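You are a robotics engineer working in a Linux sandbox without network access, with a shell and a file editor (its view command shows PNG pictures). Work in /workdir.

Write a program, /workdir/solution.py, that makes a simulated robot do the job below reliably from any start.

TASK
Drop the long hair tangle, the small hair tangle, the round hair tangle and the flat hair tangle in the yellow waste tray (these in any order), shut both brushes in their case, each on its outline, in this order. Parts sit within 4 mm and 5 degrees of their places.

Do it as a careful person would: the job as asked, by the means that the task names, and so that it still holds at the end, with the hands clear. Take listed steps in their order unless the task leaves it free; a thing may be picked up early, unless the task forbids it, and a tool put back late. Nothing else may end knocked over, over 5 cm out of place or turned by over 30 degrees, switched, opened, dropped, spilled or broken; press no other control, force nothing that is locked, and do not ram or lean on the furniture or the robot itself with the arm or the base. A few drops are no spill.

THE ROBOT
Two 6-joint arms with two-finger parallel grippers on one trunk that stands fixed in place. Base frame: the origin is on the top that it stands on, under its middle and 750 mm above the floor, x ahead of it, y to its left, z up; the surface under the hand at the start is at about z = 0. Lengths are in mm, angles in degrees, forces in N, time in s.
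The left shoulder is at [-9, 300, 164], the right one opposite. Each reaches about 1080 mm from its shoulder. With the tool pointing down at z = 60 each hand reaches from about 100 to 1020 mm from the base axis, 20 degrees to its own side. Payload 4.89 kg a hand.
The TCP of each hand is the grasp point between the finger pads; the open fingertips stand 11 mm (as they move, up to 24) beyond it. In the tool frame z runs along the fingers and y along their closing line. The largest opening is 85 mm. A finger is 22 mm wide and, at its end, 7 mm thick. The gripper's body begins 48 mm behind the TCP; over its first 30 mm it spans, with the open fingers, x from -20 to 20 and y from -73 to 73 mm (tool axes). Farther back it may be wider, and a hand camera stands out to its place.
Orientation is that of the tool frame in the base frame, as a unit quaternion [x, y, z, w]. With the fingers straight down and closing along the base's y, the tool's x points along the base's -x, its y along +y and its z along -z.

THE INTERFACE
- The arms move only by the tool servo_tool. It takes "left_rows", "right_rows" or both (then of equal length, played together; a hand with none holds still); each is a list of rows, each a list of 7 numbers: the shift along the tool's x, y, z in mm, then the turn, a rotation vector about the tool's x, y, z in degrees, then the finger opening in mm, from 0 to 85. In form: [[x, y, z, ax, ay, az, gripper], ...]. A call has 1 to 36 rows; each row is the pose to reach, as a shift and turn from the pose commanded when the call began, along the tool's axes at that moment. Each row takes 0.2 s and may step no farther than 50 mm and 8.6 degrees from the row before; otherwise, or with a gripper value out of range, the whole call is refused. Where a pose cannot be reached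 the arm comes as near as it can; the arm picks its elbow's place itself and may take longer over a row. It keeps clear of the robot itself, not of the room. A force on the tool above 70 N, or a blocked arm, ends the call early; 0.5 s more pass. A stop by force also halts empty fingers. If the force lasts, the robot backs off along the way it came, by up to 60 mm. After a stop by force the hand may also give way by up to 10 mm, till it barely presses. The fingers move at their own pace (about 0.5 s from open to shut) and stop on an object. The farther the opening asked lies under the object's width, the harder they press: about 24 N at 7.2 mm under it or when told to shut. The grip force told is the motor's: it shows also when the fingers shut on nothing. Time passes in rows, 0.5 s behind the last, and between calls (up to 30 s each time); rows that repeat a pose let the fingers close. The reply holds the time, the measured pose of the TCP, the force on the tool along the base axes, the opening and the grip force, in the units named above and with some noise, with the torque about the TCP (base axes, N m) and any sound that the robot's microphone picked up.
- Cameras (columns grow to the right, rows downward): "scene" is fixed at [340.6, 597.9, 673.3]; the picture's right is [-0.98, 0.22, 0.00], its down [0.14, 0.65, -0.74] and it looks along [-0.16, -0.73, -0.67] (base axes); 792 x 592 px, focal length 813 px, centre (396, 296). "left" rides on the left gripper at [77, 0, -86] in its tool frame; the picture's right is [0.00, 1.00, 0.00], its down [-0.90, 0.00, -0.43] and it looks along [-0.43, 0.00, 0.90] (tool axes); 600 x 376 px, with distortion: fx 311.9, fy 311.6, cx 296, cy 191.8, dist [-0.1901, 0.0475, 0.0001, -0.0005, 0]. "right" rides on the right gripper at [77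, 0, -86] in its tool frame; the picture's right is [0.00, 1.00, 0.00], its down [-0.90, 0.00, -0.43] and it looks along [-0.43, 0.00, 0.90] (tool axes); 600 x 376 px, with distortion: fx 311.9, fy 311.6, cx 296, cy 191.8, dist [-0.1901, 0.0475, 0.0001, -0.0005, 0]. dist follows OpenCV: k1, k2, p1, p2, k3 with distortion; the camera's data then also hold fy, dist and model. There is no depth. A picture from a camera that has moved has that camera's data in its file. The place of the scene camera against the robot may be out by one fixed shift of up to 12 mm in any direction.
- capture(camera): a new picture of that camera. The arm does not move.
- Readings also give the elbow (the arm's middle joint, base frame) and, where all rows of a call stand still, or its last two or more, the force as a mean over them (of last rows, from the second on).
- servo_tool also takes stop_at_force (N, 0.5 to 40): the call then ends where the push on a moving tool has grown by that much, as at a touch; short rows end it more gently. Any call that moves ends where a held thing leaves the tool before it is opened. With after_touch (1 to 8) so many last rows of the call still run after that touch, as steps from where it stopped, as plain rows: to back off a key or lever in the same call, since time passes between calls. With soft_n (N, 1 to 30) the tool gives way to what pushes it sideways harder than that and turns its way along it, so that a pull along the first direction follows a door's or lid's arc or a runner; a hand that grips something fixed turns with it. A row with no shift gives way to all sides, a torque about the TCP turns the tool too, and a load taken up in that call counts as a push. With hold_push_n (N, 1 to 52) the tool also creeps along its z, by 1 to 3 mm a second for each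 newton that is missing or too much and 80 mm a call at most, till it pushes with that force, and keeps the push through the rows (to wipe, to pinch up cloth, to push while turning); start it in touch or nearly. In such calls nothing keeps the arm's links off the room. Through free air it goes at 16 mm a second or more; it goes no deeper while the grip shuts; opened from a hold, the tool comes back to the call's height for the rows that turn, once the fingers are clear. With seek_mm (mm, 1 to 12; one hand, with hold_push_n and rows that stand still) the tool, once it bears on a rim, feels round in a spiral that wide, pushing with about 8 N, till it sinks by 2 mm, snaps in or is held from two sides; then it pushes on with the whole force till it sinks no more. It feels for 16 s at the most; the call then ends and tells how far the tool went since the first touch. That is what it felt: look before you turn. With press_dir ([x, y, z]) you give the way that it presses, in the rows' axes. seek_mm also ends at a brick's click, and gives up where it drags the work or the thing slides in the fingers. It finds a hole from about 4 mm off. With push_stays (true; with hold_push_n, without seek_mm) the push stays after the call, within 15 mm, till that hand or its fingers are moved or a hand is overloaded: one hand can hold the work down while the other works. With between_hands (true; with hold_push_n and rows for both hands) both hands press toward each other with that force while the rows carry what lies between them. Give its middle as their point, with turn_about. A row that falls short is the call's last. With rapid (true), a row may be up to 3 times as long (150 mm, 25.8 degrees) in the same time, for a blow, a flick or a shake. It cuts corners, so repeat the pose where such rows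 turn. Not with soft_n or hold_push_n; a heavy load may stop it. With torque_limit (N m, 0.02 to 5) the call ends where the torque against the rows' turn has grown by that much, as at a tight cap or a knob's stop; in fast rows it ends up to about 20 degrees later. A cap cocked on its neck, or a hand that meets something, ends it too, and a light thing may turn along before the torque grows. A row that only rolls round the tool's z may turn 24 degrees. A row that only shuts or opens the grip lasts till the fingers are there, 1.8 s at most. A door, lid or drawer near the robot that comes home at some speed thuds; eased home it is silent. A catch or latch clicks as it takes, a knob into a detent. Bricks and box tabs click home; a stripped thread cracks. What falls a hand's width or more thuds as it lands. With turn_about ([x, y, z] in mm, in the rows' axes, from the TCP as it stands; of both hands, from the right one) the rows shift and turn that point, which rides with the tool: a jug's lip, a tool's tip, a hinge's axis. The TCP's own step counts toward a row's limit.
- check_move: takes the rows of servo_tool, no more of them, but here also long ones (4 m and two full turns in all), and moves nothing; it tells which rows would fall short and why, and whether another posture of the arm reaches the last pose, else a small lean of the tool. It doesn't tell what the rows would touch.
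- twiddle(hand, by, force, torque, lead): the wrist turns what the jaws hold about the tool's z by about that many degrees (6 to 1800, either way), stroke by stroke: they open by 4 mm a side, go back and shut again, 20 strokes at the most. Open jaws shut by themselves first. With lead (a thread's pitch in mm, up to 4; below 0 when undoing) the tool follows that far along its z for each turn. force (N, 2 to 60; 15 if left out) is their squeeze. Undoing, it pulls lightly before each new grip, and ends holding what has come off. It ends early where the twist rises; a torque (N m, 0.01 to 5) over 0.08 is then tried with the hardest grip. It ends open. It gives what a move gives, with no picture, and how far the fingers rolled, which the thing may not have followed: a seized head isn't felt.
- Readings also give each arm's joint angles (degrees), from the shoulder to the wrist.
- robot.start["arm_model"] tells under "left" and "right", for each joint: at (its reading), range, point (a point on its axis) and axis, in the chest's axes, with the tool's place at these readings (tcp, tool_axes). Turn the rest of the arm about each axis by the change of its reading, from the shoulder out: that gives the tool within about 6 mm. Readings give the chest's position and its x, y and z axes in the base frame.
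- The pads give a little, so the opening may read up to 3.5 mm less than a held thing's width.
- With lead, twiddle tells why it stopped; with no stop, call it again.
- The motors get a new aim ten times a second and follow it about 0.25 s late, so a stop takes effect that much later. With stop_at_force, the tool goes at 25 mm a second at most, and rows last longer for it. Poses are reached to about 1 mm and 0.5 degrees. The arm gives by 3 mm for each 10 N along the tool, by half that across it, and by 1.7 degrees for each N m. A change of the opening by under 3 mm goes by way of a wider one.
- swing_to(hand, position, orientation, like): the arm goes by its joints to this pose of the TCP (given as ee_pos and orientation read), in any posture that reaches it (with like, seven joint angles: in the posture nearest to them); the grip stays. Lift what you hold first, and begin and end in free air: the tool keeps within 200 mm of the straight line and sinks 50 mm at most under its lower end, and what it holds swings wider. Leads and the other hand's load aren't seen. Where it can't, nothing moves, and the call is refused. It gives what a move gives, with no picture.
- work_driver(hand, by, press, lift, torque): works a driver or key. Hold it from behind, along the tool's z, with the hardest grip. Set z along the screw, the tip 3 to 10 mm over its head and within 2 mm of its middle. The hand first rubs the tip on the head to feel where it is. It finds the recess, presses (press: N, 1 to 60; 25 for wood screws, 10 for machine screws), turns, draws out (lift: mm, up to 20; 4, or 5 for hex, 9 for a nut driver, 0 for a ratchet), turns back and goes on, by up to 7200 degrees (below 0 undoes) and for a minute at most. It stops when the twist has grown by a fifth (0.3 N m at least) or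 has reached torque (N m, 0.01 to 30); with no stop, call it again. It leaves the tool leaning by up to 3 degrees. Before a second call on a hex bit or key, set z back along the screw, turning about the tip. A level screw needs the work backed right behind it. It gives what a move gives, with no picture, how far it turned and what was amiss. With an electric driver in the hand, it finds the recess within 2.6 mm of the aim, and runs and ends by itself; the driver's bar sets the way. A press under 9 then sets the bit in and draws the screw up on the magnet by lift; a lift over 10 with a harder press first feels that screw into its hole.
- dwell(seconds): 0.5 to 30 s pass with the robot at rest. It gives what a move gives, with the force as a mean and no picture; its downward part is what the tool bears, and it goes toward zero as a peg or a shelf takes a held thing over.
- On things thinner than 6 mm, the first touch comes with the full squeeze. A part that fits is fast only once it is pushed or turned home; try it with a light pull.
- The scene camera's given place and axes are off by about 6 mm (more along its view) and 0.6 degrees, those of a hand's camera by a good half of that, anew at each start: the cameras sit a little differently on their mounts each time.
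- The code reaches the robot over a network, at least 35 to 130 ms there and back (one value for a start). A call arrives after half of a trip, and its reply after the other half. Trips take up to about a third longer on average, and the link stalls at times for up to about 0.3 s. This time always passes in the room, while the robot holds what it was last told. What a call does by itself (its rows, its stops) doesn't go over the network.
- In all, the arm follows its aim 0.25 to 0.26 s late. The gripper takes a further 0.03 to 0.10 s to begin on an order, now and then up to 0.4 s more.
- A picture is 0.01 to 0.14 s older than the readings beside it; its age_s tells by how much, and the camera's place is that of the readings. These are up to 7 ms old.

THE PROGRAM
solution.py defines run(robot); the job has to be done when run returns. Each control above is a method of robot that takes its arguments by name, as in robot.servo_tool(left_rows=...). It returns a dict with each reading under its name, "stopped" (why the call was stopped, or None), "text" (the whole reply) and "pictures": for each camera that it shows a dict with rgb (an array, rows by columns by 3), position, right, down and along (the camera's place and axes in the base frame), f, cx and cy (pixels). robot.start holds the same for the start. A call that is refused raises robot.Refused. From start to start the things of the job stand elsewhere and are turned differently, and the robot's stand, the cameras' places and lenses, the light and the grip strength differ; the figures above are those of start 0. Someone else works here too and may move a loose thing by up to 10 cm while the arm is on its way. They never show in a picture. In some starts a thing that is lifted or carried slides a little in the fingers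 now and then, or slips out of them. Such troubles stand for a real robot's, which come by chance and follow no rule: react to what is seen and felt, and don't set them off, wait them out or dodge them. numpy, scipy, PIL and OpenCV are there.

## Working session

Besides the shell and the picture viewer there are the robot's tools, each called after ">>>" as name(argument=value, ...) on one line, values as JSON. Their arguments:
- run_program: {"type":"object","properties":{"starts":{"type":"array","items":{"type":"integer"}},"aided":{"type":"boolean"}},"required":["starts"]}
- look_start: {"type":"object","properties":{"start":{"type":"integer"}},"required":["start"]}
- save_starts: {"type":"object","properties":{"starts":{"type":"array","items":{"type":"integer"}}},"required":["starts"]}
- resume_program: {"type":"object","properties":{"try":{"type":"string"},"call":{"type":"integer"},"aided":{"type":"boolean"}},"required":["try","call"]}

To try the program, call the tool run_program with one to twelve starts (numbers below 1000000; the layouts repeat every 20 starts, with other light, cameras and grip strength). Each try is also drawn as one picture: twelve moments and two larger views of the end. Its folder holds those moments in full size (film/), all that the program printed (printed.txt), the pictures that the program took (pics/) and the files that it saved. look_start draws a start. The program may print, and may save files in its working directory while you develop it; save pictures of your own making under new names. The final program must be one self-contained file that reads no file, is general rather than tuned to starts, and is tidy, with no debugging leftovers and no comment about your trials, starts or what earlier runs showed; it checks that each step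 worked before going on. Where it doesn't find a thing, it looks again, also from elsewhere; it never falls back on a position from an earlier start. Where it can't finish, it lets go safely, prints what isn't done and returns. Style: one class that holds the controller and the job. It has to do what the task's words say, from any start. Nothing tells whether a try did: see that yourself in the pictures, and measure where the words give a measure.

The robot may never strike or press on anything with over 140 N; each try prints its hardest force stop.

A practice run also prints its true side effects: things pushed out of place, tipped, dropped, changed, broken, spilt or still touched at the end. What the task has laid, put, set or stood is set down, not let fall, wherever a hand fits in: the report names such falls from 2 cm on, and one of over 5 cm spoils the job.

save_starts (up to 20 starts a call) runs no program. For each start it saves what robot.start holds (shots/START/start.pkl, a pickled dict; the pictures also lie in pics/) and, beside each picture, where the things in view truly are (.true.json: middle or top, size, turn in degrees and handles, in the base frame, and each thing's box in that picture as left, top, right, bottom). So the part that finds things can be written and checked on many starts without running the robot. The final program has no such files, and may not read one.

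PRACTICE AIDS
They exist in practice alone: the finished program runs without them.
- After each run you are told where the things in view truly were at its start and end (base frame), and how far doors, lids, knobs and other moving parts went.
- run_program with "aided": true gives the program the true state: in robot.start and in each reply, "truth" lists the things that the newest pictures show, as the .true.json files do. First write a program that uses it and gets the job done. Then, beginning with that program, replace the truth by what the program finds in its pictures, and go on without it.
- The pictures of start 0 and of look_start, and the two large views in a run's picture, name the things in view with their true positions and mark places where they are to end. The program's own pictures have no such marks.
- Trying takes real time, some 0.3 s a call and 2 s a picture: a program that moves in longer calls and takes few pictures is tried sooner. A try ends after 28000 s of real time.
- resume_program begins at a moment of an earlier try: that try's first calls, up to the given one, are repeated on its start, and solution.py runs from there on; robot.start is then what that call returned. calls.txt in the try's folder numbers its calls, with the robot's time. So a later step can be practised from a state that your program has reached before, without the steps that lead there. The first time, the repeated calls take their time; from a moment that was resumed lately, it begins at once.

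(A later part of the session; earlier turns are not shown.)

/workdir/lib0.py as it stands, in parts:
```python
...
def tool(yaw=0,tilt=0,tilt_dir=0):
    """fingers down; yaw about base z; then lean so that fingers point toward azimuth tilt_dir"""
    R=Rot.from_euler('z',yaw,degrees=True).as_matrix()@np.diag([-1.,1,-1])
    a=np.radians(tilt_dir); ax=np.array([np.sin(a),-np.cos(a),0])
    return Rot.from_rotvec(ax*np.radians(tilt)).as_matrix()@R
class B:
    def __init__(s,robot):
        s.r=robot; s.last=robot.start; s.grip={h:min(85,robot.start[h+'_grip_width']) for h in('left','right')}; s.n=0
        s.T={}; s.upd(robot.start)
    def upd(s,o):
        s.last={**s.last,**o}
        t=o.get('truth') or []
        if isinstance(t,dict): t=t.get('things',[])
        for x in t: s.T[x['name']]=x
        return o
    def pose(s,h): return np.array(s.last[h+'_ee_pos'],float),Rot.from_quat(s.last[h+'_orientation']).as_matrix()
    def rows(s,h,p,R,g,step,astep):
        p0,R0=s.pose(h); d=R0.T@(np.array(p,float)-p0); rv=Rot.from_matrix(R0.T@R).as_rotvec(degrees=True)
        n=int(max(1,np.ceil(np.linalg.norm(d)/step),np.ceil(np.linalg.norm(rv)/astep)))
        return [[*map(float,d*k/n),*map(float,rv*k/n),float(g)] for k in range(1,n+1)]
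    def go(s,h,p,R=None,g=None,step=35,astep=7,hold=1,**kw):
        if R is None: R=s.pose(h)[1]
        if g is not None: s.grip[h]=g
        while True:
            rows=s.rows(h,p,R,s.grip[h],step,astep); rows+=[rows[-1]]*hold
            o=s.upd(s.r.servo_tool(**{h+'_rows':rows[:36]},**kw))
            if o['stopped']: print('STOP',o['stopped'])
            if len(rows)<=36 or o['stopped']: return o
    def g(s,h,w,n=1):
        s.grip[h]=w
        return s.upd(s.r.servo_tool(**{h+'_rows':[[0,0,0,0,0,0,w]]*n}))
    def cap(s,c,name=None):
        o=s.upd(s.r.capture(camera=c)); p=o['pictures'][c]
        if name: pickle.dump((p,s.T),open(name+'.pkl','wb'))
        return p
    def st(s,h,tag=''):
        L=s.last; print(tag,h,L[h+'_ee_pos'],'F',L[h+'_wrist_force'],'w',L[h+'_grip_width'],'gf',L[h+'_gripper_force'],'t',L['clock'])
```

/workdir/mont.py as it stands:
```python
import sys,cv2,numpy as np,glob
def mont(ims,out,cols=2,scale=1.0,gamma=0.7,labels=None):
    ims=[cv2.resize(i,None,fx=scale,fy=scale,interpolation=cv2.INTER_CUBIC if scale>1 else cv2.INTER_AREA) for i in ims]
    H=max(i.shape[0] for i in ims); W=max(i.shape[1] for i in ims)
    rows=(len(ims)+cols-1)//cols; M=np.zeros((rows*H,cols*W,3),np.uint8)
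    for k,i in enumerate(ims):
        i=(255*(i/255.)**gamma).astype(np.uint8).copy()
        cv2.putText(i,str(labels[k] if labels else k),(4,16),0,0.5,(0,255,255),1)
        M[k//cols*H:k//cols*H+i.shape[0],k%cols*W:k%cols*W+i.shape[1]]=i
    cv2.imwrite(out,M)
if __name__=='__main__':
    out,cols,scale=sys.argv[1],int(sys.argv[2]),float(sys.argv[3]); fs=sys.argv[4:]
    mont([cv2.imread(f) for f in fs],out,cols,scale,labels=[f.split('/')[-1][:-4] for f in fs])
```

View /workdir/v/m.png

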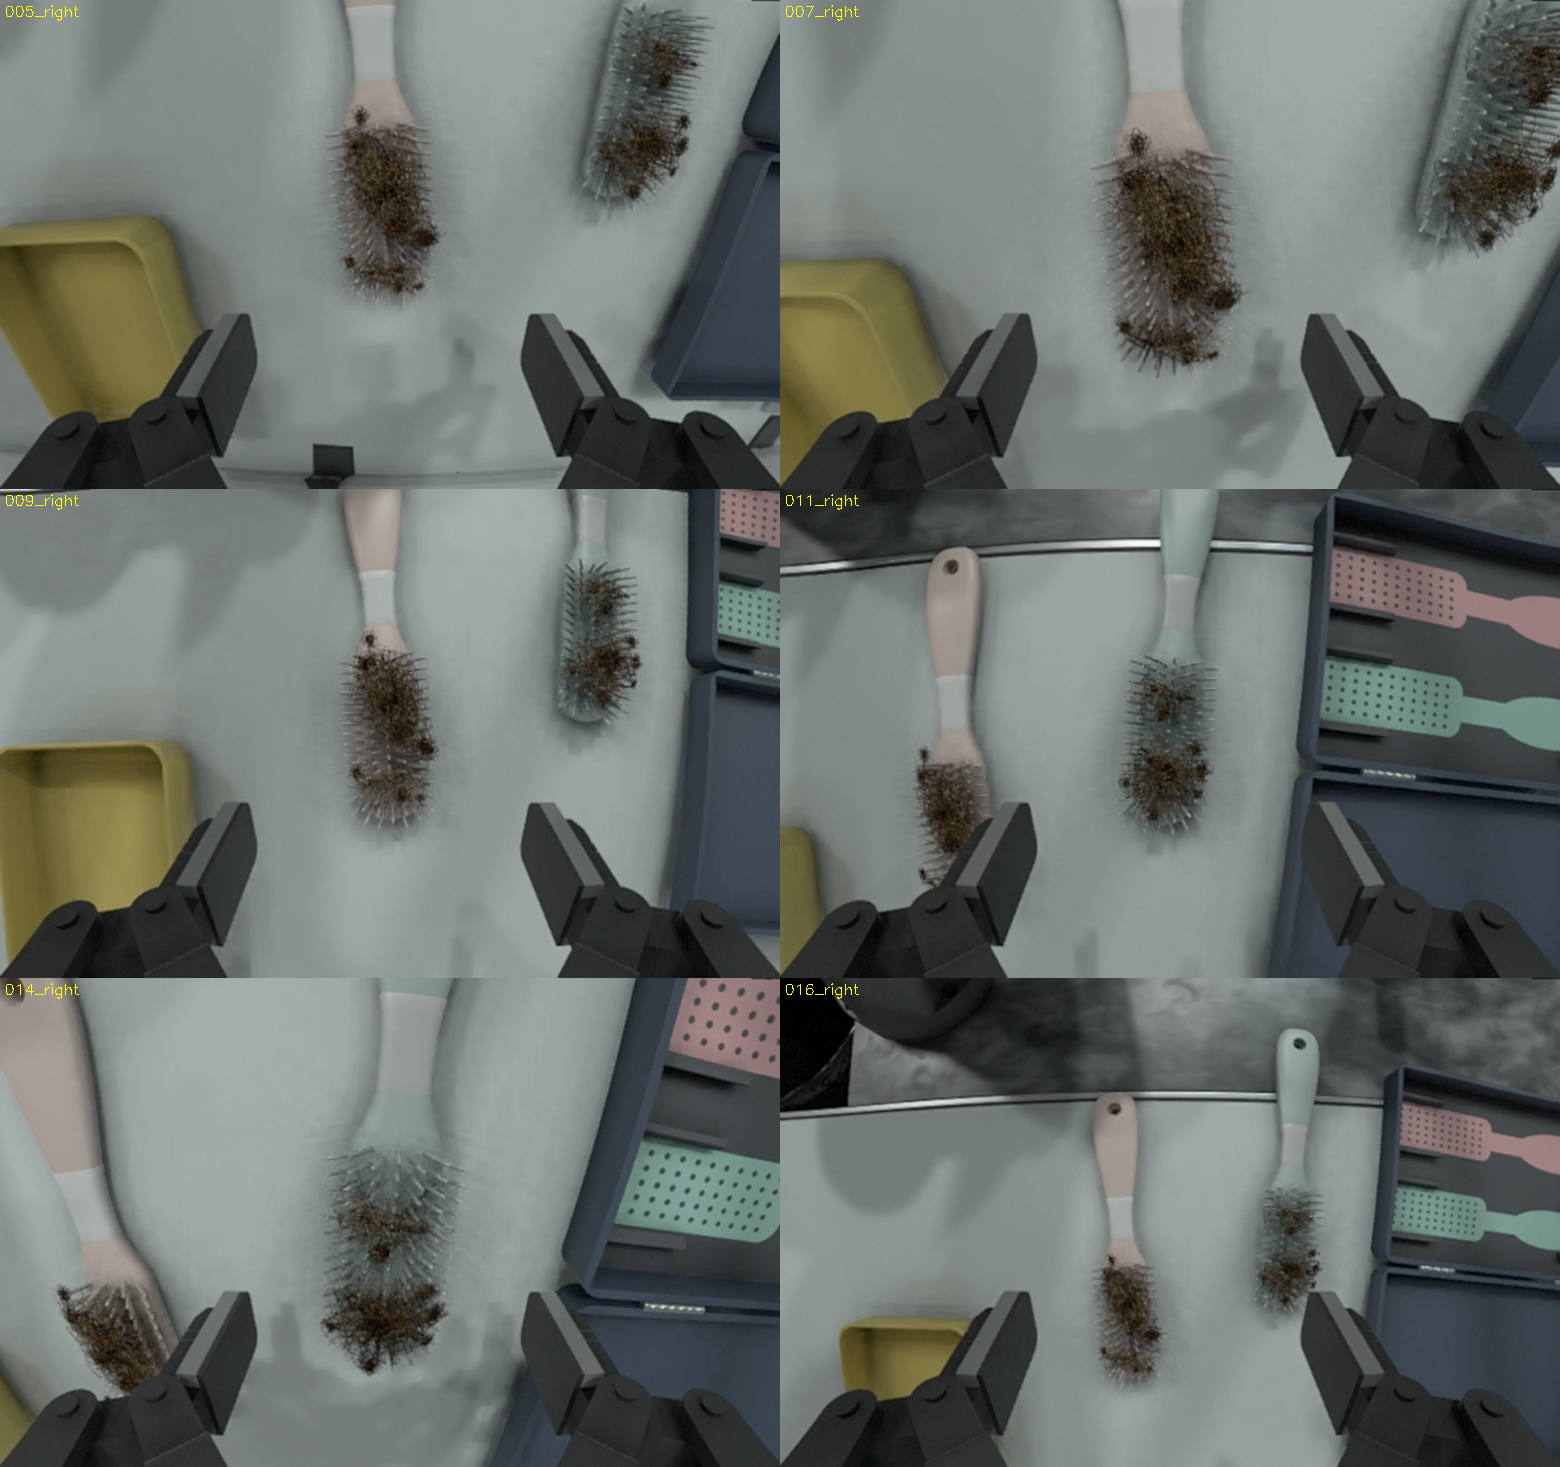

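View /workdir/v/m2.png

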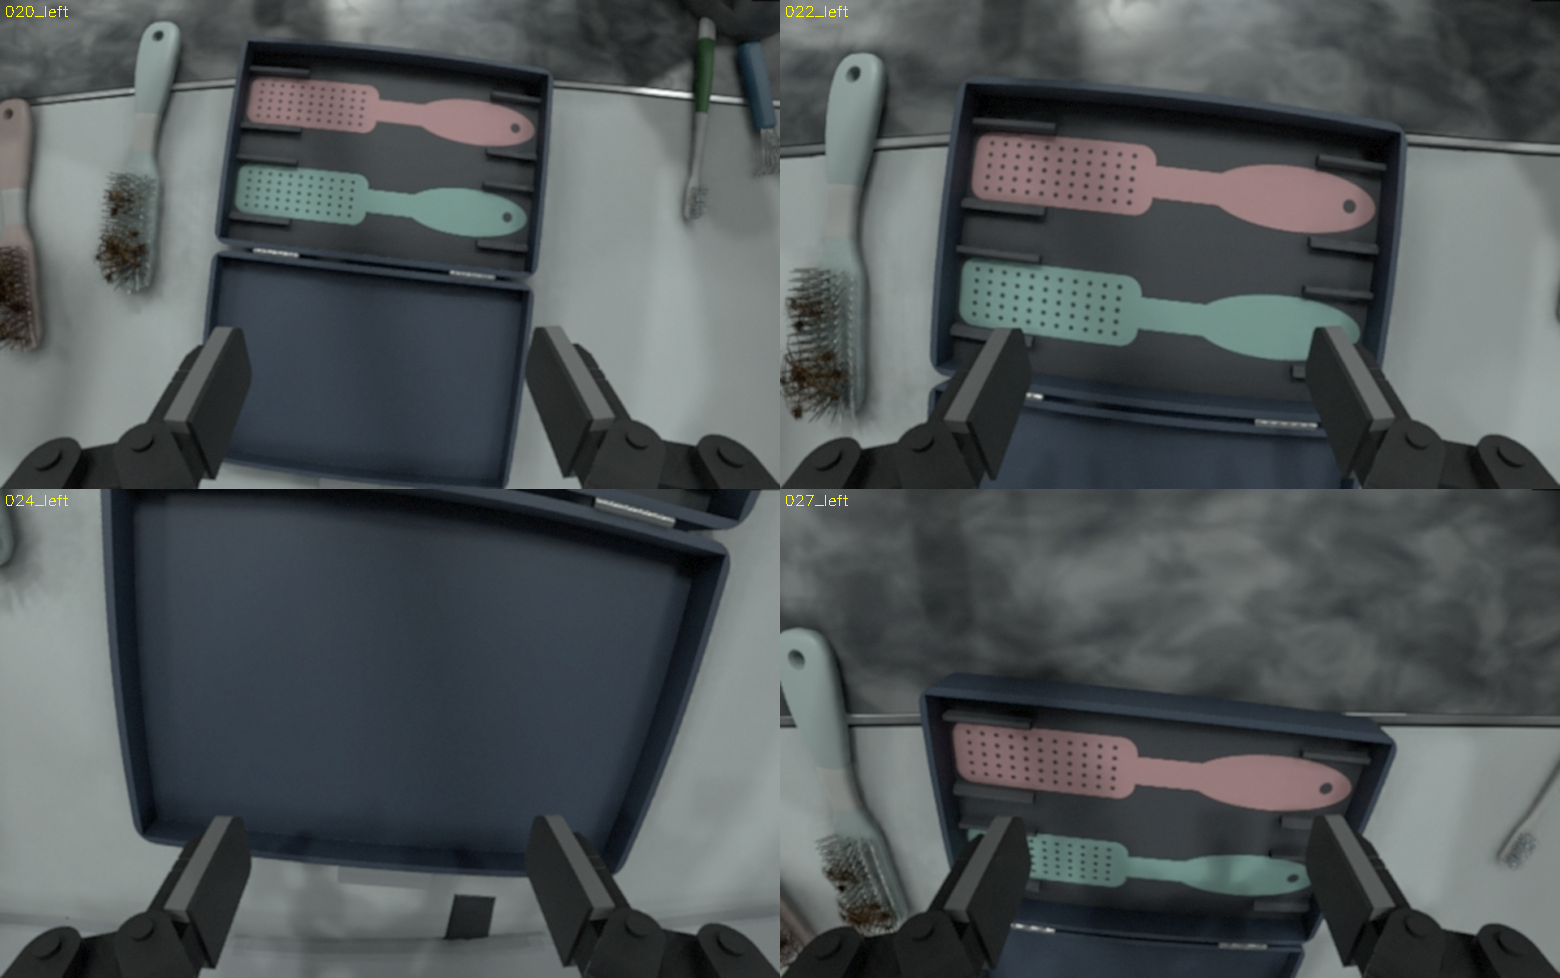

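```bash
cd /workdir; cat > exp.py <<'E'
def run(robot):
    b=B(robot)
    def T(*ns):
        for n in ns:
            t=[v for k,v in b.T.items() if k.startswith(n)][0]; print('    ',n,{k:t[k] for k in t if k in('centre','corners','top_z','yaw','tilt')})
    b.go('left',[400,250,325],tool(0))
    b.go('right',[450,-300,250],tool(0))
    for w in (85,50,30,0):
        b.go('right',[470,-170,45],tool(90),g=w,hold=3)
        o=b.go('right',[470,-170,0],step=2,stop_at_force=3); b.st('right',f'touch {w}')
    b.go('right',[470,-170,120],tool(0),g=55)
    b.go('right',[348,-227,120],tool(4),g=55)
    b.go('left',[350,-30,120],tool(90,60,-90)); 
    b.go('right',[348,-227,53],tool(4),g=55,step=10); b.st('right','down')
    b.cap('left'); b.cap('right')
    for w in (30,15,0):
        b.g('right',w,3); b.st('right','shut'); b.cap('left'); T('long','pink')
    b.cap('right')
    for z in (58,65,75,100):
        b.go('right',[348,-227,z],step=3,hold=3); b.st('right','up'); b.cap('left'); T('long','pink','small')
    b.cap('right')
E
cat lib0.py exp.py > solution.py
```

```text
(no output)
```

>>> run_program(starts=[0], aided=true)

```text
start 0: the program ran to its end; ended at 56 s after 32 calls; force stops 0; side effects: none; picture: runs/003_start0/film.png
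truly, at the start (base frame, mm): long hair tangle middle [348.0, -227.0, 32.0]; waste tray top [451.0, -403.0, 4.0], turned -88.0 degrees; small hair tangle middle [391.0, -229.0, 32.0]; round hair tangle middle [328.0, -111.0, 32.0]; flat hair tangle middle [288.0, -110.0, 32.0]; brush case middle [257.0, 91.0, 12.0], turned 173.0 degrees; mint hairbrush middle [248.0, -104.0, 14.0], turned -5.0 degrees; pink hairbrush middle [304.0, -234.0, 14.0], turned 4.0 degrees; yellow waste tray middle [451.0, -403.0, 18.0], turned -88.0 degrees; brush case lid middle [420.0, 72.0, 15.0], turned to 176.0 degrees (shut 0.0, open 176.0)
truly, at the end (base frame, mm): long hair tangle middle [348.0, -227.0, 32.0]; waste tray top [451.0, -403.0, 4.0], turned -88.0 degrees; small hair tangle middle [391.0, -230.0, 32.0]; round hair tangle middle [328.0, -111.0, 32.0]; flat hair tangle middle [288.0, -110.0, 32.0]; brush case middle [257.0, 91.0, 12.0], turned 173.0 degrees; mint hairbrush middle [248.0, -104.0, 14.0], turned -5.0 degrees; pink hairbrush middle [304.0, -234.0, 14.0], turned 4.0 degrees; brush case lid middle [420.0, 72.0, 15.0], turned to 176.0 degrees (shut 0.0, open 176.0); yellow waste tray middle [451.0, -403.0, 18.0], turned -88.0 degrees
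truly, parts that move: brush case lid turns from 0 (shut) to 176 (open) degrees: 176 at the start, 176 to 176 on the way, 176 at the end
ntre': [348.0, -226.0, 32.0], 'corners': [[371.0, -221.0, 30.0], [372.0, -216.0, 29.0], [325.0, -229.0, 30.0], [328.0, -237.0, 31.0]], 'top_z': 38.0}
     pink {'centre': [304.0, -234.0, 14.0], 'yaw': 4.0, 'tilt': 0}
shut right [346.6, -227.6, 54.8] F [0.3, 0.4, 1.0] w 0.0 gf 19.4 t 47.5
     long {'centre': [348.0, -224.0, 29.0], 'corners': [[369.0, -220.0, 31.0], [372.0, -212.0, 28.0], [324.0, -229.0, 27.0], [327.0, -232.0, 33.0]], 'top_z': 35.0}
     pink {'centre': [304.0, -233.0, 15.0], 'yaw': 4.0, 'tilt': 4}
up right [348.4, -226.8, 56.6] F [-0.3, 0.3, 0.4] w 0.0 gf 19.0 t 49.2
     long {'centre': [349.0, -222.0, 30.0], 'corners': [[371.0, -215.0, 28.0], [366.0, -208.0, 29.0], [324.0, -230.0, 31.0], [328.0, -233.0, 33.0]], 'top_z': 36.0}
     pink {'centre': [304.0, -233.0, 15.0], 'yaw': 4.0, 'tilt': 4}
     small {'centre': [391.0, -227.0, 32.0], 'corners': [[396.0, -213.0, 29.0], [392.0, -212.0, 29.0], [384.0, -241.0, 30.0], [388.0, -242.0, 31.0]], 'top_z': 36.0}
STOP stopped in row 4 (right hand): the held thing left the tool; the commanded pose is now the measured one
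up right [347.2, -226.6, 61.9] F [0.8, -1.2, 0.6] w 0.0 gf 19.8 t 50.5
     long {'centre': [348.0, -227.0, 32.0], 'corners': [[371.0, -215.0, 28.0], [367.0, -212.0, 31.0], [325.0, -231.0, 31.0], [334.0, -244.0, 32.0]], 'top_z': 37.0}
     pink {'centre': [304.0, -234.0, 14.0], 'yaw': 4.0, 'tilt': 0}
     small {'centre': [391.0, -229.0, 32.0], 'corners': [[396.0, -215.0, 30.0], [392.0, -214.0, 30.0], [385.0, -243.0, 30.0], [388.0, -244.0, 30.0]], 'top_z': 36.0}
up right [348.0, -227.0, 74.6] F [-0.5, -1.1, -0.7] w 0.0 gf 19.1 t 52.8
     long {'centre': [348.0, -227.0, 32.0], 'corners': [[371.0, -215.0, 28.0], [367.0, -212.0, 31.0], [325.0, -231.0, 32.0], [334.0, -244.0, 31.0]], 'top_z': 37.0}
     pink {'centre': [304.0, -234.0, 14.0], 'yaw': 4.0, 'tilt': 0}
     small {'centre': [391.0, -230.0, 32.0], 'corners': [[396.0, -215.0, 30.0], [392.0, -214.0, 30.0], [385.0, -243.0, 30.0], [388.0, -244.0, 30.0]], 'top_z': 36.0}
up right [348.6, -227.1, 101.1] F [0.0, 0.4, -0.4] w 0.0 gf 19.7 t 55.8
     long {'centre': [348.0, -227.0, 32.0], 'corners': [[371.0, -215.0, 28.0], [367.0, -212.0, 31.0], [325.0, -231.0, 32.0], [334.0, -244.0, 31.0]], 'top_z': 37.0}
     pink {'centre': [304.0, -234.0, 14.0], 'yaw': 4.0, 'tilt': 0}
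     small {'centre': [391.0, -230.0, 32.0], 'corners': [[396.0, -215.0, 30.0], [392.0, -214.0, 30.0], [385.0, -243.0, 30.0], [388.0, -244.0, 30.0]], 'top_z': 36.0}
```

```bash
cd /workdir; head -20 runs/003_start0/printed.txt | cut -c1-220; cat > crop.py <<'E'
import sys,cv2
from mont import mont
out,cols,scale=sys.argv[1],int(sys.argv[2]),float(sys.argv[3]); x0,y0,x1,y1=map(int,sys.argv[4:8]); fs=sys.argv[8:]
mont([cv2.imread(f)[y0:y1,x0:x1] for f in fs],out,cols,scale,labels=[f.split('/')[-1][:-4] for f in fs])
E
python3 mont.py v/m.png 3 0.85 $(ls runs/003_start0/pics/*.png | grep -v 000_ | head -9)
```

```text
STOP stopped in row 20 (right hand): the force on the tool changed by as much as was asked; the commanded pose now lies on the row's line, as far along as the tool got
touch 85 right [469.5, -168.9, 11.0] F [0.7, 0.1, 1.0] w 85.3 gf 0.1 t 12.5
STOP stopped in row 14 (right hand): the force on the tool changed by as much as was asked; the commanded pose now lies on the row's line, as far along as the tool got
touch 50 right [470.5, -170.4, 20.9] F [-0.2, 0.5, 1.3] w 50.1 gf 0.1 t 17.1
STOP stopped in row 12 (right hand): the force on the tool changed by as much as was asked; the commanded pose now lies on the row's line, as far along as the tool got
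touch 30 right [470.1, -170.1, 23.5] F [-0.3, 0.2, -1.1] w 30.0 gf 0.1 t 21.5
STOP stopped in row 13 (right hand): the force on the tool changed by as much as was asked; the commanded pose now lies on the row's line, as far along as the tool got
touch 0 right [469.4, -170.1, 23.8] F [-0.7, 0.4, 0.5] w 0.0 gf 17.8 t 26.1
down right [346.6, -227.6, 54.5] F [0.0, 1.1, -0.2] w 55.3 gf 0.1 t 37.1
shut right [346.5, -227.6, 54.5] F [0.4, -1.1, -0.6] w 30.1 gf 0.1 t 38.6
     long {'centre': [348.0, -227.0, 32.0], 'corners': [[371.0, -215.0, 28.0], [367.0, -212.0, 31.0], [325.0, -231.0, 32.0], [334.0, -244.0, 31.0]], 'top_z': 38.0}
     pink {'centre': [304.0, -234.0, 14.0], 'yaw': 4.0, 'tilt': 0}
shut right [346.5, -227.6, 54.5] F [0.6, 0.4, 0.1] w 15.0 gf 0.2 t 44.7
     long {'centre': [348.0, -226.0, 32.0], 'corners': [[371.0, -221.0, 30.0], [372.0, -216.0, 29.0], [325.0, -229.0, 30.0], [328.0, -237.0, 31.0]], 'top_z': 38.0}
     pink {'centre': [304.0, -234.0, 14.0], 'yaw': 4.0, 'tilt': 0}
shut right [346.6, -227.6, 54.8] F [0.3, 0.4, 1.0] w 0.0 gf 19.4 t 47.5
     long {'centre': [348.0, -224.0, 29.0], 'corners': [[369.0, -220.0, 31.0], [372.0, -212.0, 28.0], [324.0, -229.0, 27.0], [327.0, -232.0, 33.0]], 'top_z': 35.0}
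     pink {'centre': [304.0, -233.0, 15.0], 'yaw': 4.0, 'tilt': 4}
up right [348.4, -226.8, 56.6] F [-0.3, 0.3, 0.4] w 0.0 gf 19.0 t 49.2
     long {'centre': [349.0, -222.0, 30.0], 'corners': [[371.0, -215.0, 28.0], [366.0, -208.0, 29.0], [324.0, -230.0, 31.0], [328.0, -233.0, 33.0]], 'top_z': 36.0}
```

View /workdir/v/m.png

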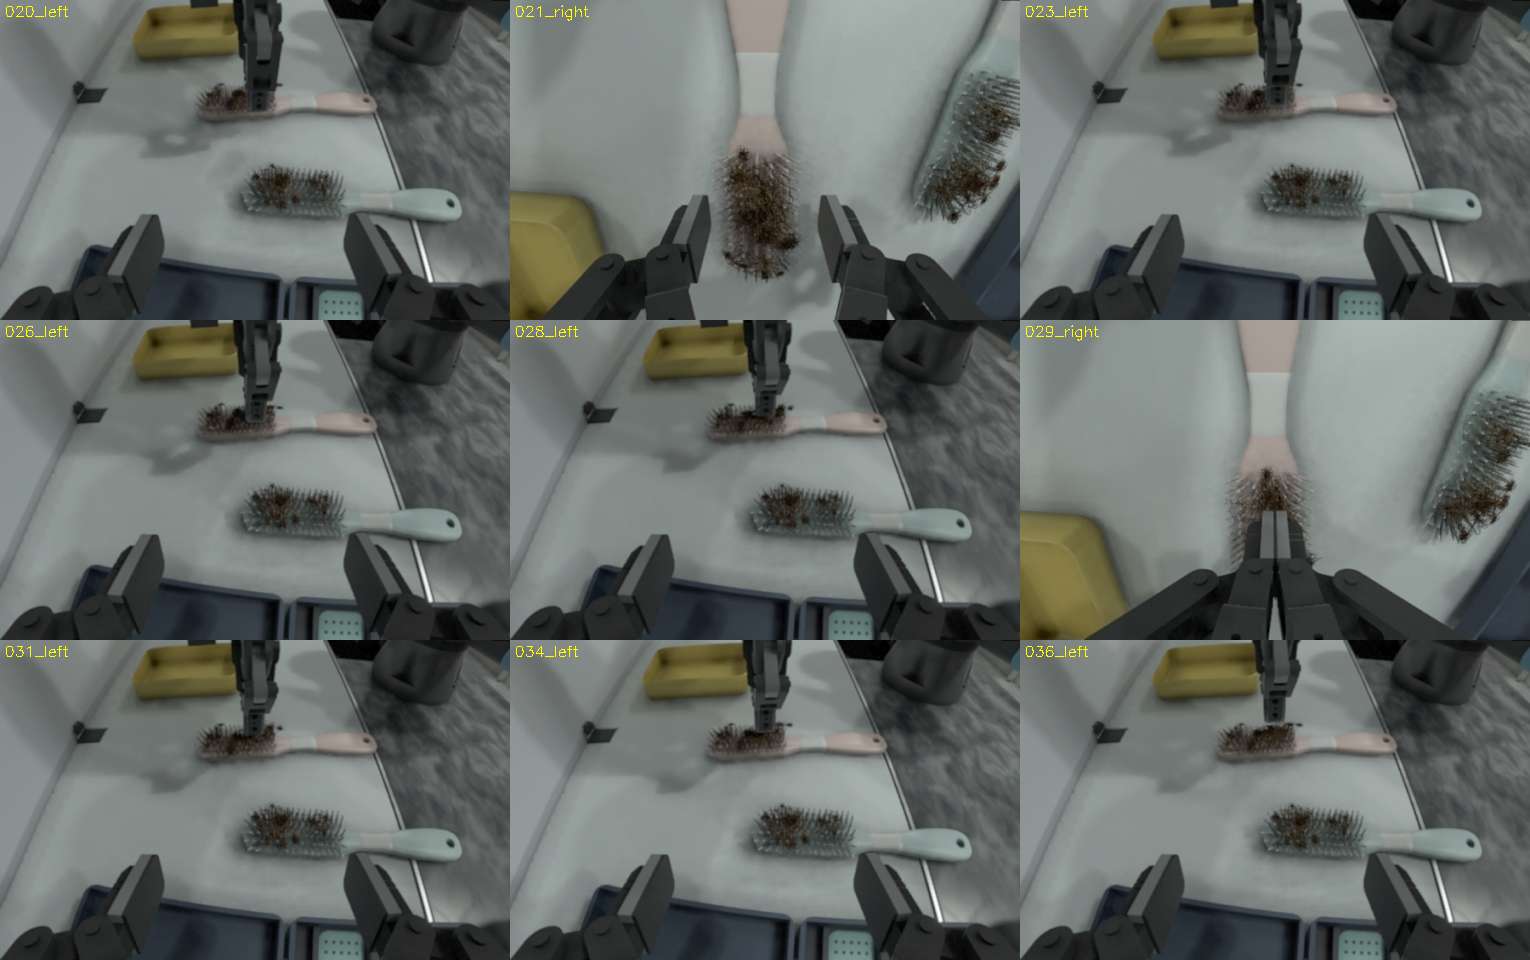

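```bash
cd /workdir; python3 - <<'E'
s=open('lib0.py').read()
s=s.replace("s.T={}; s.upd(robot.start)","s.T={}; s.upd(robot.start); s.cmd={h:s.pose(h) for h in ('left','right')}")
s=s.replace("p0,R0=s.pose(h); d=","p0,R0=s.cmd[h]; d=")
s=s.replace("if R is None: R=s.pose(h)[1]","if R is None: R=s.cmd[h][1]")
s=s.replace("""            if o['stopped']: print('STOP',o['stopped'])
""","""            if o['stopped']: print('STOP',o['stopped'][:90]); s.cmd[h]=s.pose(h)
            else:
                r=rows[:36][-1]; p0,R0=s.cmd[h]; s.cmd[h]=(p0+R0@r[:3],R0@Rot.from_rotvec(r[3:6],degrees=True).as_matrix())
""")
s+='''    def tr(s,*ns):
        for n in ns:
            t=[v for k,v in s.T.items() if k.startswith(n)][0]; print('    ',n,*[t[k] for k in t if k in('centre','top_z','yaw','tilt','now')])
'''
open('lib0.py','w').write(s)
E
cat > exp.py <<'E'
def run(robot):
    b=B(robot); T=b.tr
    b.go('left',[400,250,325],tool(0))
    b.go('right',[450,-300,250],tool(0),g=0)
    c=np.array([248,-104]); u=np.array([np.cos(np.radians(-5)),np.sin(np.radians(-5))])
    for a in (-80,-50,-10,15,58,104):
        q=c+a*u
        b.go('right',[*q,68],tool(85)); b.st('right',f'  want {q}')
        o=b.go('right',[*q,20],step=2,stop_at_force=3); b.st('right',f'touch {a}'); T('mint')
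        b.go('right',[*q,68],tool(85))
    b.go('right',[348,-227,120],tool(4),g=55)
    b.go('left',[350,-60,100],tool(90,60,-90)); 
    for zt in (28,26,24):
        b.go('right',[348,-229,zt+24],tool(4),g=50,step=10,hold=3); b.st('right',f'down {zt}')
        b.g('right',0,3); b.st('right','shut'); b.cap('left'); T('long','pink')
        for z in (58,65,80):
            b.go('right',[348,-229,z],step=3,hold=3); b.st('right','up'); b.cap('left'); T('long','pink','small')
        if b.T['long hair tangle']['centre'][2]>45: break
        b.g('right',50,3)
    b.cap('right')
E
cat lib0.py exp.py > solution.py
```

```text
(no output)
```

>>> run_program(starts=[0], aided=true)

```text
start 0: the program ran to its end; ended at 56 s after 32 calls; force stops 0; side effects: hair pink long is still touched; picture: runs/004_start0/film.png
truly, at the start (base frame, mm): long hair tangle middle [348.0, -227.0, 32.0]; waste tray top [451.0, -403.0, 4.0], turned -88.0 degrees; small hair tangle middle [391.0, -229.0, 32.0]; round hair tangle middle [328.0, -111.0, 32.0]; flat hair tangle middle [288.0, -110.0, 32.0]; brush case middle [257.0, 91.0, 12.0], turned 173.0 degrees; mint hairbrush middle [248.0, -104.0, 14.0], turned -5.0 degrees; pink hairbrush middle [304.0, -234.0, 14.0], turned 4.0 degrees; yellow waste tray middle [451.0, -403.0, 18.0], turned -88.0 degrees; brush case lid middle [420.0, 72.0, 15.0], turned to 176.0 degrees (shut 0.0, open 176.0)
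truly, at the end (base frame, mm): long hair tangle middle [347.0, -229.0, 61.0]; waste tray top [451.0, -403.0, 4.0], turned -88.0 degrees; small hair tangle middle [388.0, -238.0, 63.0]; round hair tangle middle [327.0, -111.0, 32.0]; flat hair tangle middle [288.0, -110.0, 32.0]; brush case middle [257.0, 91.0, 12.0], turned 173.0 degrees; mint hairbrush middle [248.0, -105.0, 14.0], turned -5.0 degrees; pink hairbrush middle [305.0, -233.0, 32.0], turned -4.0 degrees; brush case lid middle [420.0, 72.0, 15.0], turned to 176.0 degrees (shut 0.0, open 176.0); yellow waste tray middle [451.0, -403.0, 18.0], turned -88.0 degrees
truly, parts that move: brush case lid turns from 0 (shut) to 176 (open) degrees: 176 at the start, 176 to 176 on the way, 176 at the end
as was asked; the
touch -80 right [169.0, -96.8, 37.3] F [-0.3, -0.2, -0.5] w 0.0 gf 19.4 t 11.5
     mint [248.0, -105.0, 14.0] -5.0 0
  want [198.1902651  -99.64221286] right [196.2, -99.9, 69.0] F [0.4, 1.0, 0.5] w 0.0 gf 19.4 t 13.5
STOP stopped in row 17 (right hand): the force on the tool changed by as much as was asked; the
touch -50 right [197.6, -99.3, 37.7] F [0.3, 0.6, 0.9] w 0.0 gf 19.0 t 17.4
     mint [248.0, -105.0, 14.0] -5.0 0
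  want [ 238.03805302 -103.12844257] right [237.6, -104.6, 68.5] F [-0.1, 0.3, -0.3] w 0.0 gf 19.4 t 19.6
STOP stopped in row 18 (right hand): the force on the tool changed by as much as was asked; the
touch -10 right [238.4, -103.6, 36.8] F [0.1, 0.2, -0.4] w 0.0 gf 19.9 t 23.6
     mint [248.0, -105.0, 14.0] -5.0 0
  want [ 262.94292047 -105.30733614] right [262.8, -106.7, 69.7] F [0.8, 0.0, -0.1] w 0.0 gf 19.6 t 25.6
STOP stopped in row 10 (right hand): the force on the tool changed by as much as was asked; the
touch 15 right [263.0, -104.9, 52.1] F [0.2, 0.3, 1.0] w 0.0 gf 19.5 t 28.1
     mint [248.0, -105.0, 14.0] -5.0 0
  want [ 305.77929249 -109.05503308] right [306.0, -109.4, 66.6] F [0.9, 0.5, -0.1] w 0.0 gf 19.1 t 30.3
STOP stopped in row 10 (right hand): the force on the tool changed by as much as was asked; the
touch 58 right [305.2, -109.9, 52.8] F [-1.5, 0.3, 1.1] w 0.0 gf 13.8 t 32.8
     mint [248.0, -105.0, 14.0] -5.0 0
  want [ 351.6042486  -113.06419725] right [352.2, -113.2, 65.4] F [-0.2, -0.4, 0.1] w 0.0 gf 19.0 t 34.9
STOP stopped in row 10 (right hand): the force on the tool changed by as much as was asked; the
touch 104 right [351.7, -112.2, 51.2] F [0.0, -1.1, 1.1] w 0.0 gf 19.7 t 37.5
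     mint [248.0, -105.0, 14.0] -5.0 0
down 28 right [349.3, -228.5, 53.0] F [-0.5, -1.1, -0.7] w 49.9 gf 0.1 t 48.0
shut right [349.4, -228.4, 53.1] F [0.6, 1.2, 0.1] w 1.0 gf 24.3 t 49.8
     long [348.0, -228.0, 34.0] 42.0
     pink [303.0, -237.0, 15.0] 0.0 4
up right [349.1, -229.0, 58.2] F [0.3, -0.8, 0.1] w 1.0 gf 24.1 t 51.4
     long [347.0, -229.0, 38.0] 46.0
     pink [303.0, -236.0, 16.0] 0.0 1
     small [390.0, -236.0, 35.0] 39.0
up right [347.9, -229.7, 65.1] F [1.0, -1.0, 0.3] w 1.0 gf 23.5 t 53.3
     long [346.0, -230.0, 45.0] 54.0
     pink [303.0, -235.0, 21.0] -2.0 4
     small [389.0, -237.0, 44.0] 48.0
up right [348.4, -228.6, 80.7] F [0.1, -0.3, -0.3] w 1.0 gf 24.1 t 55.5
     long [347.0, -229.0, 61.0] 69.0
     pink [305.0, -233.0, 32.0] -4.0 10
     small [388.0, -238.0, 63.0] 67.0
```

```bash
cd /workdir; d=$(ls -d runs/* | tail -1); cut -c1-200 $d/printed.txt;  python3 crop.py v/m.png 4 1.3 150 30 450 220 $(ls $d/pics/*left.png | grep -v 000_ | head -12)
```

```text
  want [168.30442415 -97.02754058] right [169.3, -98.1, 66.1] F [0.4, -0.6, 0.0] w 0.0 gf 19.2 t 7.6
STOP stopped in row 17 (right hand): the force on the tool changed by as much as was asked; the
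touch -80 right [169.0, -96.8, 37.3] F [-0.3, -0.2, -0.5] w 0.0 gf 19.4 t 11.5
     mint [248.0, -105.0, 14.0] -5.0 0
  want [198.1902651  -99.64221286] right [196.2, -99.9, 69.0] F [0.4, 1.0, 0.5] w 0.0 gf 19.4 t 13.5
STOP stopped in row 17 (right hand): the force on the tool changed by as much as was asked; the
touch -50 right [197.6, -99.3, 37.7] F [0.3, 0.6, 0.9] w 0.0 gf 19.0 t 17.4
     mint [248.0, -105.0, 14.0] -5.0 0
  want [ 238.03805302 -103.12844257] right [237.6, -104.6, 68.5] F [-0.1, 0.3, -0.3] w 0.0 gf 19.4 t 19.6
STOP stopped in row 18 (right hand): the force on the tool changed by as much as was asked; the
touch -10 right [238.4, -103.6, 36.8] F [0.1, 0.2, -0.4] w 0.0 gf 19.9 t 23.6
     mint [248.0, -105.0, 14.0] -5.0 0
  want [ 262.94292047 -105.30733614] right [262.8, -106.7, 69.7] F [0.8, 0.0, -0.1] w 0.0 gf 19.6 t 25.6
STOP stopped in row 10 (right hand): the force on the tool changed by as much as was asked; the
touch 15 right [263.0, -104.9, 52.1] F [0.2, 0.3, 1.0] w 0.0 gf 19.5 t 28.1
     mint [248.0, -105.0, 14.0] -5.0 0
  want [ 305.77929249 -109.05503308] right [306.0, -109.4, 66.6] F [0.9, 0.5, -0.1] w 0.0 gf 19.1 t 30.3
STOP stopped in row 10 (right hand): the force on the tool changed by as much as was asked; the
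touch 58 right [305.2, -109.9, 52.8] F [-1.5, 0.3, 1.1] w 0.0 gf 13.8 t 32.8
     mint [248.0, -105.0, 14.0] -5.0 0
  want [ 351.6042486  -113.06419725] right [352.2, -113.2, 65.4] F [-0.2, -0.4, 0.1] w 0.0 gf 19.0 t 34.9
STOP stopped in row 10 (right hand): the force on the tool changed by as much as was asked; the
touch 104 right [351.7, -112.2, 51.2] F [0.0, -1.1, 1.1] w 0.0 gf 19.7 t 37.5
     mint [248.0, -105.0, 14.0] -5.0 0
down 28 right [349.3, -228.5, 53.0] F [-0.5, -1.1, -0.7] w 49.9 gf 0.1 t 48.0
shut right [349.4, -228.4, 53.1] F [0.6, 1.2, 0.1] w 1.0 gf 24.3 t 49.8
     long [348.0, -228.0, 34.0] 42.0
     pink [303.0, -237.0, 15.0] 0.0 4
up right [349.1, -229.0, 58.2] F [0.3, -0.8, 0.1] w 1.0 gf 24.1 t 51.4
     long [347.0, -229.0, 38.0] 46.0
     pink [303.0, -236.0, 16.0] 0.0 1
     small [390.0, -236.0, 35.0] 39.0
up right [347.9, -229.7, 65.1] F [1.0, -1.0, 0.3] w 1.0 gf 23.5 t 53.3
     long [346.0, -230.0, 45.0] 54.0
     pink [303.0, -235.0, 21.0] -2.0 4
     small [389.0, -237.0, 44.0] 48.0
up right [348.4, -228.6, 80.7] F [0.1, -0.3, -0.3] w 1.0 gf 24.1 t 55.5
     long [347.0, -229.0, 61.0] 69.0
     pink [305.0, -233.0, 32.0] -4.0 10
     small [388.0, -238.0, 63.0] 67.0
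```

View /workdir/v/m.png

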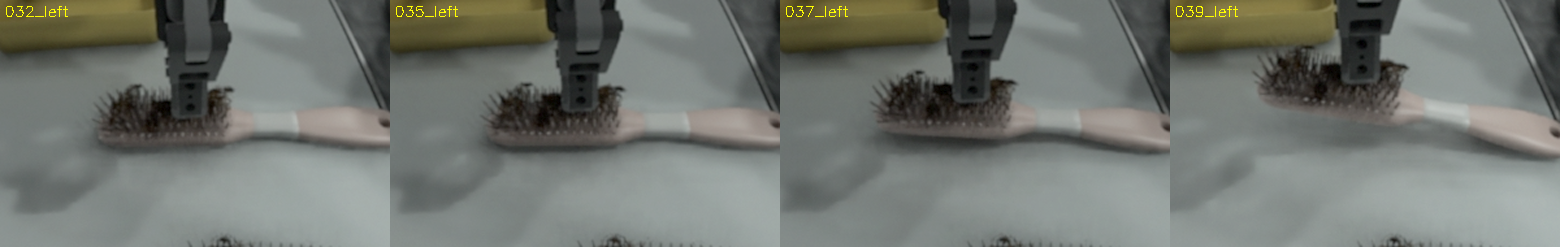

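```bash
cd /workdir; cat >> lib0.py <<'E'
    def fine(s,h,p,R=None,tol=0.5,**kw):
        p=np.array(p,float); s.go(h,p,R,**kw); R=s.cmd[h][1] if R is None else R
        for i in range(4):
            q,Q=s.pose(h); e=p-q; print('   err',e.round(1),np.round(Rot.from_matrix(R@Q.T).as_rotvec(degrees=True),2),'t',s.last['clock'])
            if np.linalg.norm(e)<tol: break
            s.go(h,s.cmd[h][0]+e,R@Q.T@s.cmd[h][1])
E
cat > exp.py <<'E'
def run(robot):
    b=B(robot); T=b.tr
    b.go('right',[450,-350,250],tool(0),g=50)
    R=tool(-90,40,-90); tip=np.array([275,-236,13.])
    b.go('left',tip-24*R[:,2]+[0,0,100],R,g=12)
    b.fine('left',tip-24*R[:,2]+[0,0,8],R)
    o=b.upd(robot.servo_tool(left_rows=[[0,0,0,0,0,0,12]]*10,hold_push_n=15,press_dir=list(R.T@[0,0,-1.]),push_stays=True)); print(o['text'][:600]); b.cmd['left']=b.pose('left')
    T('pink'); b.cap('left'); b.cap('scene')
    for nm,q in (('long',[348,-229]),('small',[391,-229])):
        b.go('right',[*q,120],tool(4),g=50)
        b.fine('right',[*q,53.3],tool(4),g=50,step=15); b.st('right',f'down')
        b.cap('right')
        b.g('right',0,3); b.st('right','shut'); b.cap('left'); T(nm,'pink')
        for z in (57,61,65,70,75,80,90,110):
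            b.go('right',[*q,z],step=3,hold=4); b.st('right','up'); print('      L',b.last['left_wrist_force'],b.last['left_ee_pos']); b.cap('left'); T(nm,'pink')
        b.cap('right')
        b.go('right',[451,-403,110]); b.go('right',[451,-403,55]); b.cap('right'); b.g('right',50,3); b.go('right',[451,-403,130]); b.cap('right'); T(nm)
E
cat lib0.py exp.py > solution.py
```

```text
(no output)
```

>>> run_program(starts=[0], aided=true)

```text
start 0: the program ran to its end; ended at 80 s after 74 calls; force stops 0; side effects: hair mint flat is still touched; picture: runs/005_start0/film.png
truly, at the start (base frame, mm): long hair tangle middle [348.0, -227.0, 32.0]; waste tray top [451.0, -403.0, 4.0], turned -88.0 degrees; small hair tangle middle [391.0, -229.0, 32.0]; round hair tangle middle [328.0, -111.0, 32.0]; flat hair tangle middle [288.0, -110.0, 32.0]; brush case middle [257.0, 91.0, 12.0], turned 173.0 degrees; mint hairbrush middle [248.0, -104.0, 14.0], turned -5.0 degrees; pink hairbrush middle [304.0, -234.0, 14.0], turned 4.0 degrees; yellow waste tray middle [451.0, -403.0, 18.0], turned -88.0 degrees; brush case lid middle [420.0, 72.0, 15.0], turned to 176.0 degrees (shut 0.0, open 176.0)
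truly, at the end (base frame, mm): long hair tangle middle [451.0, -362.0, 48.0]; waste tray top [450.0, -402.0, 4.0], turned -88.0 degrees; small hair tangle middle [491.0, -374.0, 38.0]; round hair tangle middle [328.0, -111.0, 32.0]; flat hair tangle middle [288.0, -110.0, 31.0]; brush case middle [257.0, 91.0, 12.0], turned 173.0 degrees; mint hairbrush middle [248.0, -104.0, 14.0], turned -5.0 degrees; pink hairbrush middle [403.0, -359.0, 41.0], turned -9.0 degrees; yellow waste tray middle [450.0, -402.0, 18.0], turned -88.0 degrees; brush case lid middle [420.0, 72.0, 15.0], turned to 176.0 degrees (shut 0.0, open 176.0)
truly, parts that move: brush case lid turns from 0 (shut) to 176 (open) degrees: 176 at the start, 176 to 176 on the way, 176 at the end
 31.0] 11.0 9
up right [347.9, -229.1, 90.6] F [-0.3, -0.6, -1.7] w 1.4 gf 23.9 t 36.3
      L [-1.9, 1.5, 15.1] [275.4, -220.3, 25.5]
     long [347.0, -230.0, 72.0] 80.0
     pink [310.0, -247.0, 38.0] 11.0 13
up right [347.7, -229.3, 109.9] F [-0.8, -0.7, -0.8] w 1.4 gf 23.8 t 39.1
      L [-0.7, 1.2, 15.8] [275.4, -220.3, 25.5]
     long [347.0, -230.0, 91.0] 99.0
     pink [313.0, -246.0, 51.0] 8.0 21
     long [450.0, -391.0, 47.0] 56.0
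   err [-0.9 -0.5 -0.3] [ 0.23  0.12 -0.01] t 50.4
   err [0.3 0.3 0.6] [-0.34 -0.24 -0.01] t 51.4
   err [-0.7  0.3 -0.7] [ 0.34  0.13 -0.01] t 52.4
   err [ 0.8  0.2 -0.7] [-0.24  0.34 -0.01] t 53.3
down right [390.2, -228.9, 53.0] F [0.0, 0.0, -0.5] w 51.1 gf 0.1 t 54.3
shut right [390.2, -228.9, 53.1] F [0.5, -0.1, 0.2] w 0.0 gf 19.0 t 56.0
     small [485.0, -414.0, 38.0] 42.0
     pink [405.0, -375.0, 40.0] -26.0 13
up right [391.3, -229.1, 56.6] F [-0.2, -0.3, -0.3] w 0.0 gf 19.6 t 57.8
      L [-1.7, 1.4, 16.1] [275.4, -220.3, 25.5]
     small [485.0, -414.0, 38.0] 42.0
     pink [405.0, -375.0, 40.0] -26.0 13
up right [390.4, -228.8, 60.6] F [0.2, -0.2, 0.4] w 0.0 gf 19.8 t 59.6
      L [-2.2, 2.4, 15.2] [275.4, -220.3, 25.5]
     small [485.0, -414.0, 38.0] 42.0
     pink [405.0, -375.0, 40.0] -26.0 13
up right [390.4, -228.8, 64.4] F [0.1, -0.1, -1.6] w 0.0 gf 19.3 t 61.5
      L [-1.7, 2.2, 15.5] [275.4, -220.3, 25.5]
     small [485.0, -414.0, 38.0] 42.0
     pink [405.0, -375.0, 40.0] -26.0 13
up right [391.2, -228.8, 70.0] F [0.5, 0.3, 0.5] w 0.0 gf 19.4 t 63.3
      L [-1.6, 1.6, 16.0] [275.4, -220.3, 25.5]
     small [485.0, -414.0, 38.0] 42.0
     pink [405.0, -375.0, 40.0] -26.0 13
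up right [391.2, -228.9, 74.8] F [-0.2, 0.4, 0.0] w 0.0 gf 19.4 t 65.2
      L [-1.2, 1.3, 15.8] [275.4, -220.3, 25.5]
     small [485.0, -414.0, 38.0] 42.0
     pink [405.0, -375.0, 40.0] -26.0 13
up right [391.0, -229.0, 79.1] F [-0.3, 0.4, -0.1] w 0.0 gf 18.8 t 67.0
      L [-2.0, 2.4, 14.2] [275.4, -220.3, 25.5]
     small [485.0, -414.0, 38.0] 42.0
     pink [405.0, -375.0, 40.0] -26.0 13
up right [390.9, -228.9, 89.6] F [0.0, -0.5, -0.3] w 0.0 gf 19.0 t 69.2
      L [-2.6, 2.2, 15.6] [275.4, -220.3, 25.5]
     small [485.0, -414.0, 38.0] 42.0
     pink [405.0, -375.0, 40.0] -26.0 13
up right [391.5, -229.1, 110.0] F [0.3, 0.7, -0.8] w 0.0 gf 19.6 t 72.1
      L [-1.9, 1.1, 16.0] [275.4, -220.3, 25.5]
     small [485.0, -414.0, 38.0] 42.0
     pink [405.0, -375.0, 40.0] -26.0 13
     small [491.0, -374.0, 38.0] 42.0
```

```bash
cd /workdir; d=$(ls -d runs/* | tail -1); cut -c1-200 $d/printed.txt | head -48;  python3 crop.py v/m.png 5 1 150 90 450 290 $(ls $d/pics/*left.png | grep -v 000_ | head -20); python3 mont.py v/m2.png 4 0.65 $(ls $d/pics/*right.png | grep -v 000_ | head -20)
```

```text
   err [ 1.2  1.1 -0.5] [ 0.02 -0.03 -0.08] t 6.8
   err [-0.7 -0.2  0.4] [-0.16  0.    0.  ] t 7.7
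   err [-0.1 -0.3 -0.5] [-0.16  0.    0.  ] t 8.7
   err [-0.1 -0.4 -0.4] [ 0.46 -0.1  -0.05] t 9.7
clock: 13.2
left_ee_pos: [275.1, -220.4, 36.9]
left_orientation: [0.664, 0.663, -0.245, 0.244]
left_wrist_force: [-1.5, 1.3, 15.9]
left_mean force: [-1.49, 1.71, 14.13]
left_still pressing with: 15
left_moment: [-0.06, 0.23, -0.03]
left_grip_width: 12.0
left_gripper_force: 0.5
left_joint angles: [51.3, 35.1, 0.0, 116.9, 185.5, 65.9, -31.4]
left_elbow: [205.4, 222.2, 511.5]
right_ee_pos: [449.3, -351.1, 248.8]
right_orientation: [0.0, 1.0, 0.0, 0.0]
right_wrist_force: [0.0, 0.2, -1.2]
right_mean force: [-0.01, 0.07, -0.05]
right_moment: [-0.01, 0.01, -0.04]
right_grip_width: 50.0
right_gripper_
     pink [304.0, -234.0, 15.0] 4.0 4
   err [-3.3 -0.4 -2. ] [-0.67 -0.48  1.02] t 17.1
   err [-1.9  0.  -0.6] [-0.11 -0.    0.45] t 18.1
   err [-1.2  0.2 -1.1] [ 0.24 -0.22  0.1 ] t 19.1
   err [-0.2  0.6 -0.8] [-0.35  0.22  0.45] t 20.0
down right [348.0, -228.7, 53.3] F [18.2, -0.6, 9.5] w 50.7 gf 1.3 t 21.0
shut right [347.0, -227.0, 52.2] F [15.6, 8.1, 7.7] w 1.4 gf 24.0 t 22.6
     long [346.0, -228.0, 35.0] 42.0
     pink [303.0, -239.0, 14.0] 12.0 3
up right [348.0, -229.2, 55.8] F [-0.1, 0.2, 0.0] w 1.4 gf 24.6 t 24.9
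      L [-1.5, 1.0, 16.2] [275.4, -220.2, 25.5]
     long [347.0, -230.0, 38.0] 45.0
     pink [306.0, -245.0, 15.0] 9.0 4
up right [347.7, -229.1, 60.4] F [0.1, -0.4, -0.8] w 1.4 gf 23.2 t 26.7
      L [-1.0, 2.7, 15.4] [275.4, -220.2, 25.5]
     long [347.0, -230.0, 42.0] 50.0
     pink [306.0, -245.0, 15.0] 9.0 4
up right [347.7, -229.2, 64.8] F [-0.8, -1.0, -1.6] w 1.4 gf 24.0 t 28.6
      L [-1.7, 1.3, 16.5] [275.4, -220.2, 25.5]
     long [347.0, -230.0, 46.0] 54.0
     pink [306.0, -245.0, 15.0] 9.0 4
up right [347.6, -229.1, 68.9] F [-0.5, 0.2, 1.2] w 1.4 gf 24.1 t 30.4
      L [-0.9, 2.1, 14.9] [275.4, -220.3, 25.5]
     long [347.0, -230.0, 51.0] 59.0
     pink [307.0, -249.0, 23.0] 13.0 5
up right [347.8, -229.1, 74.0] F [-0.8, 0.9, -1.4] w 1.4 gf 23.6 t 32.2
```

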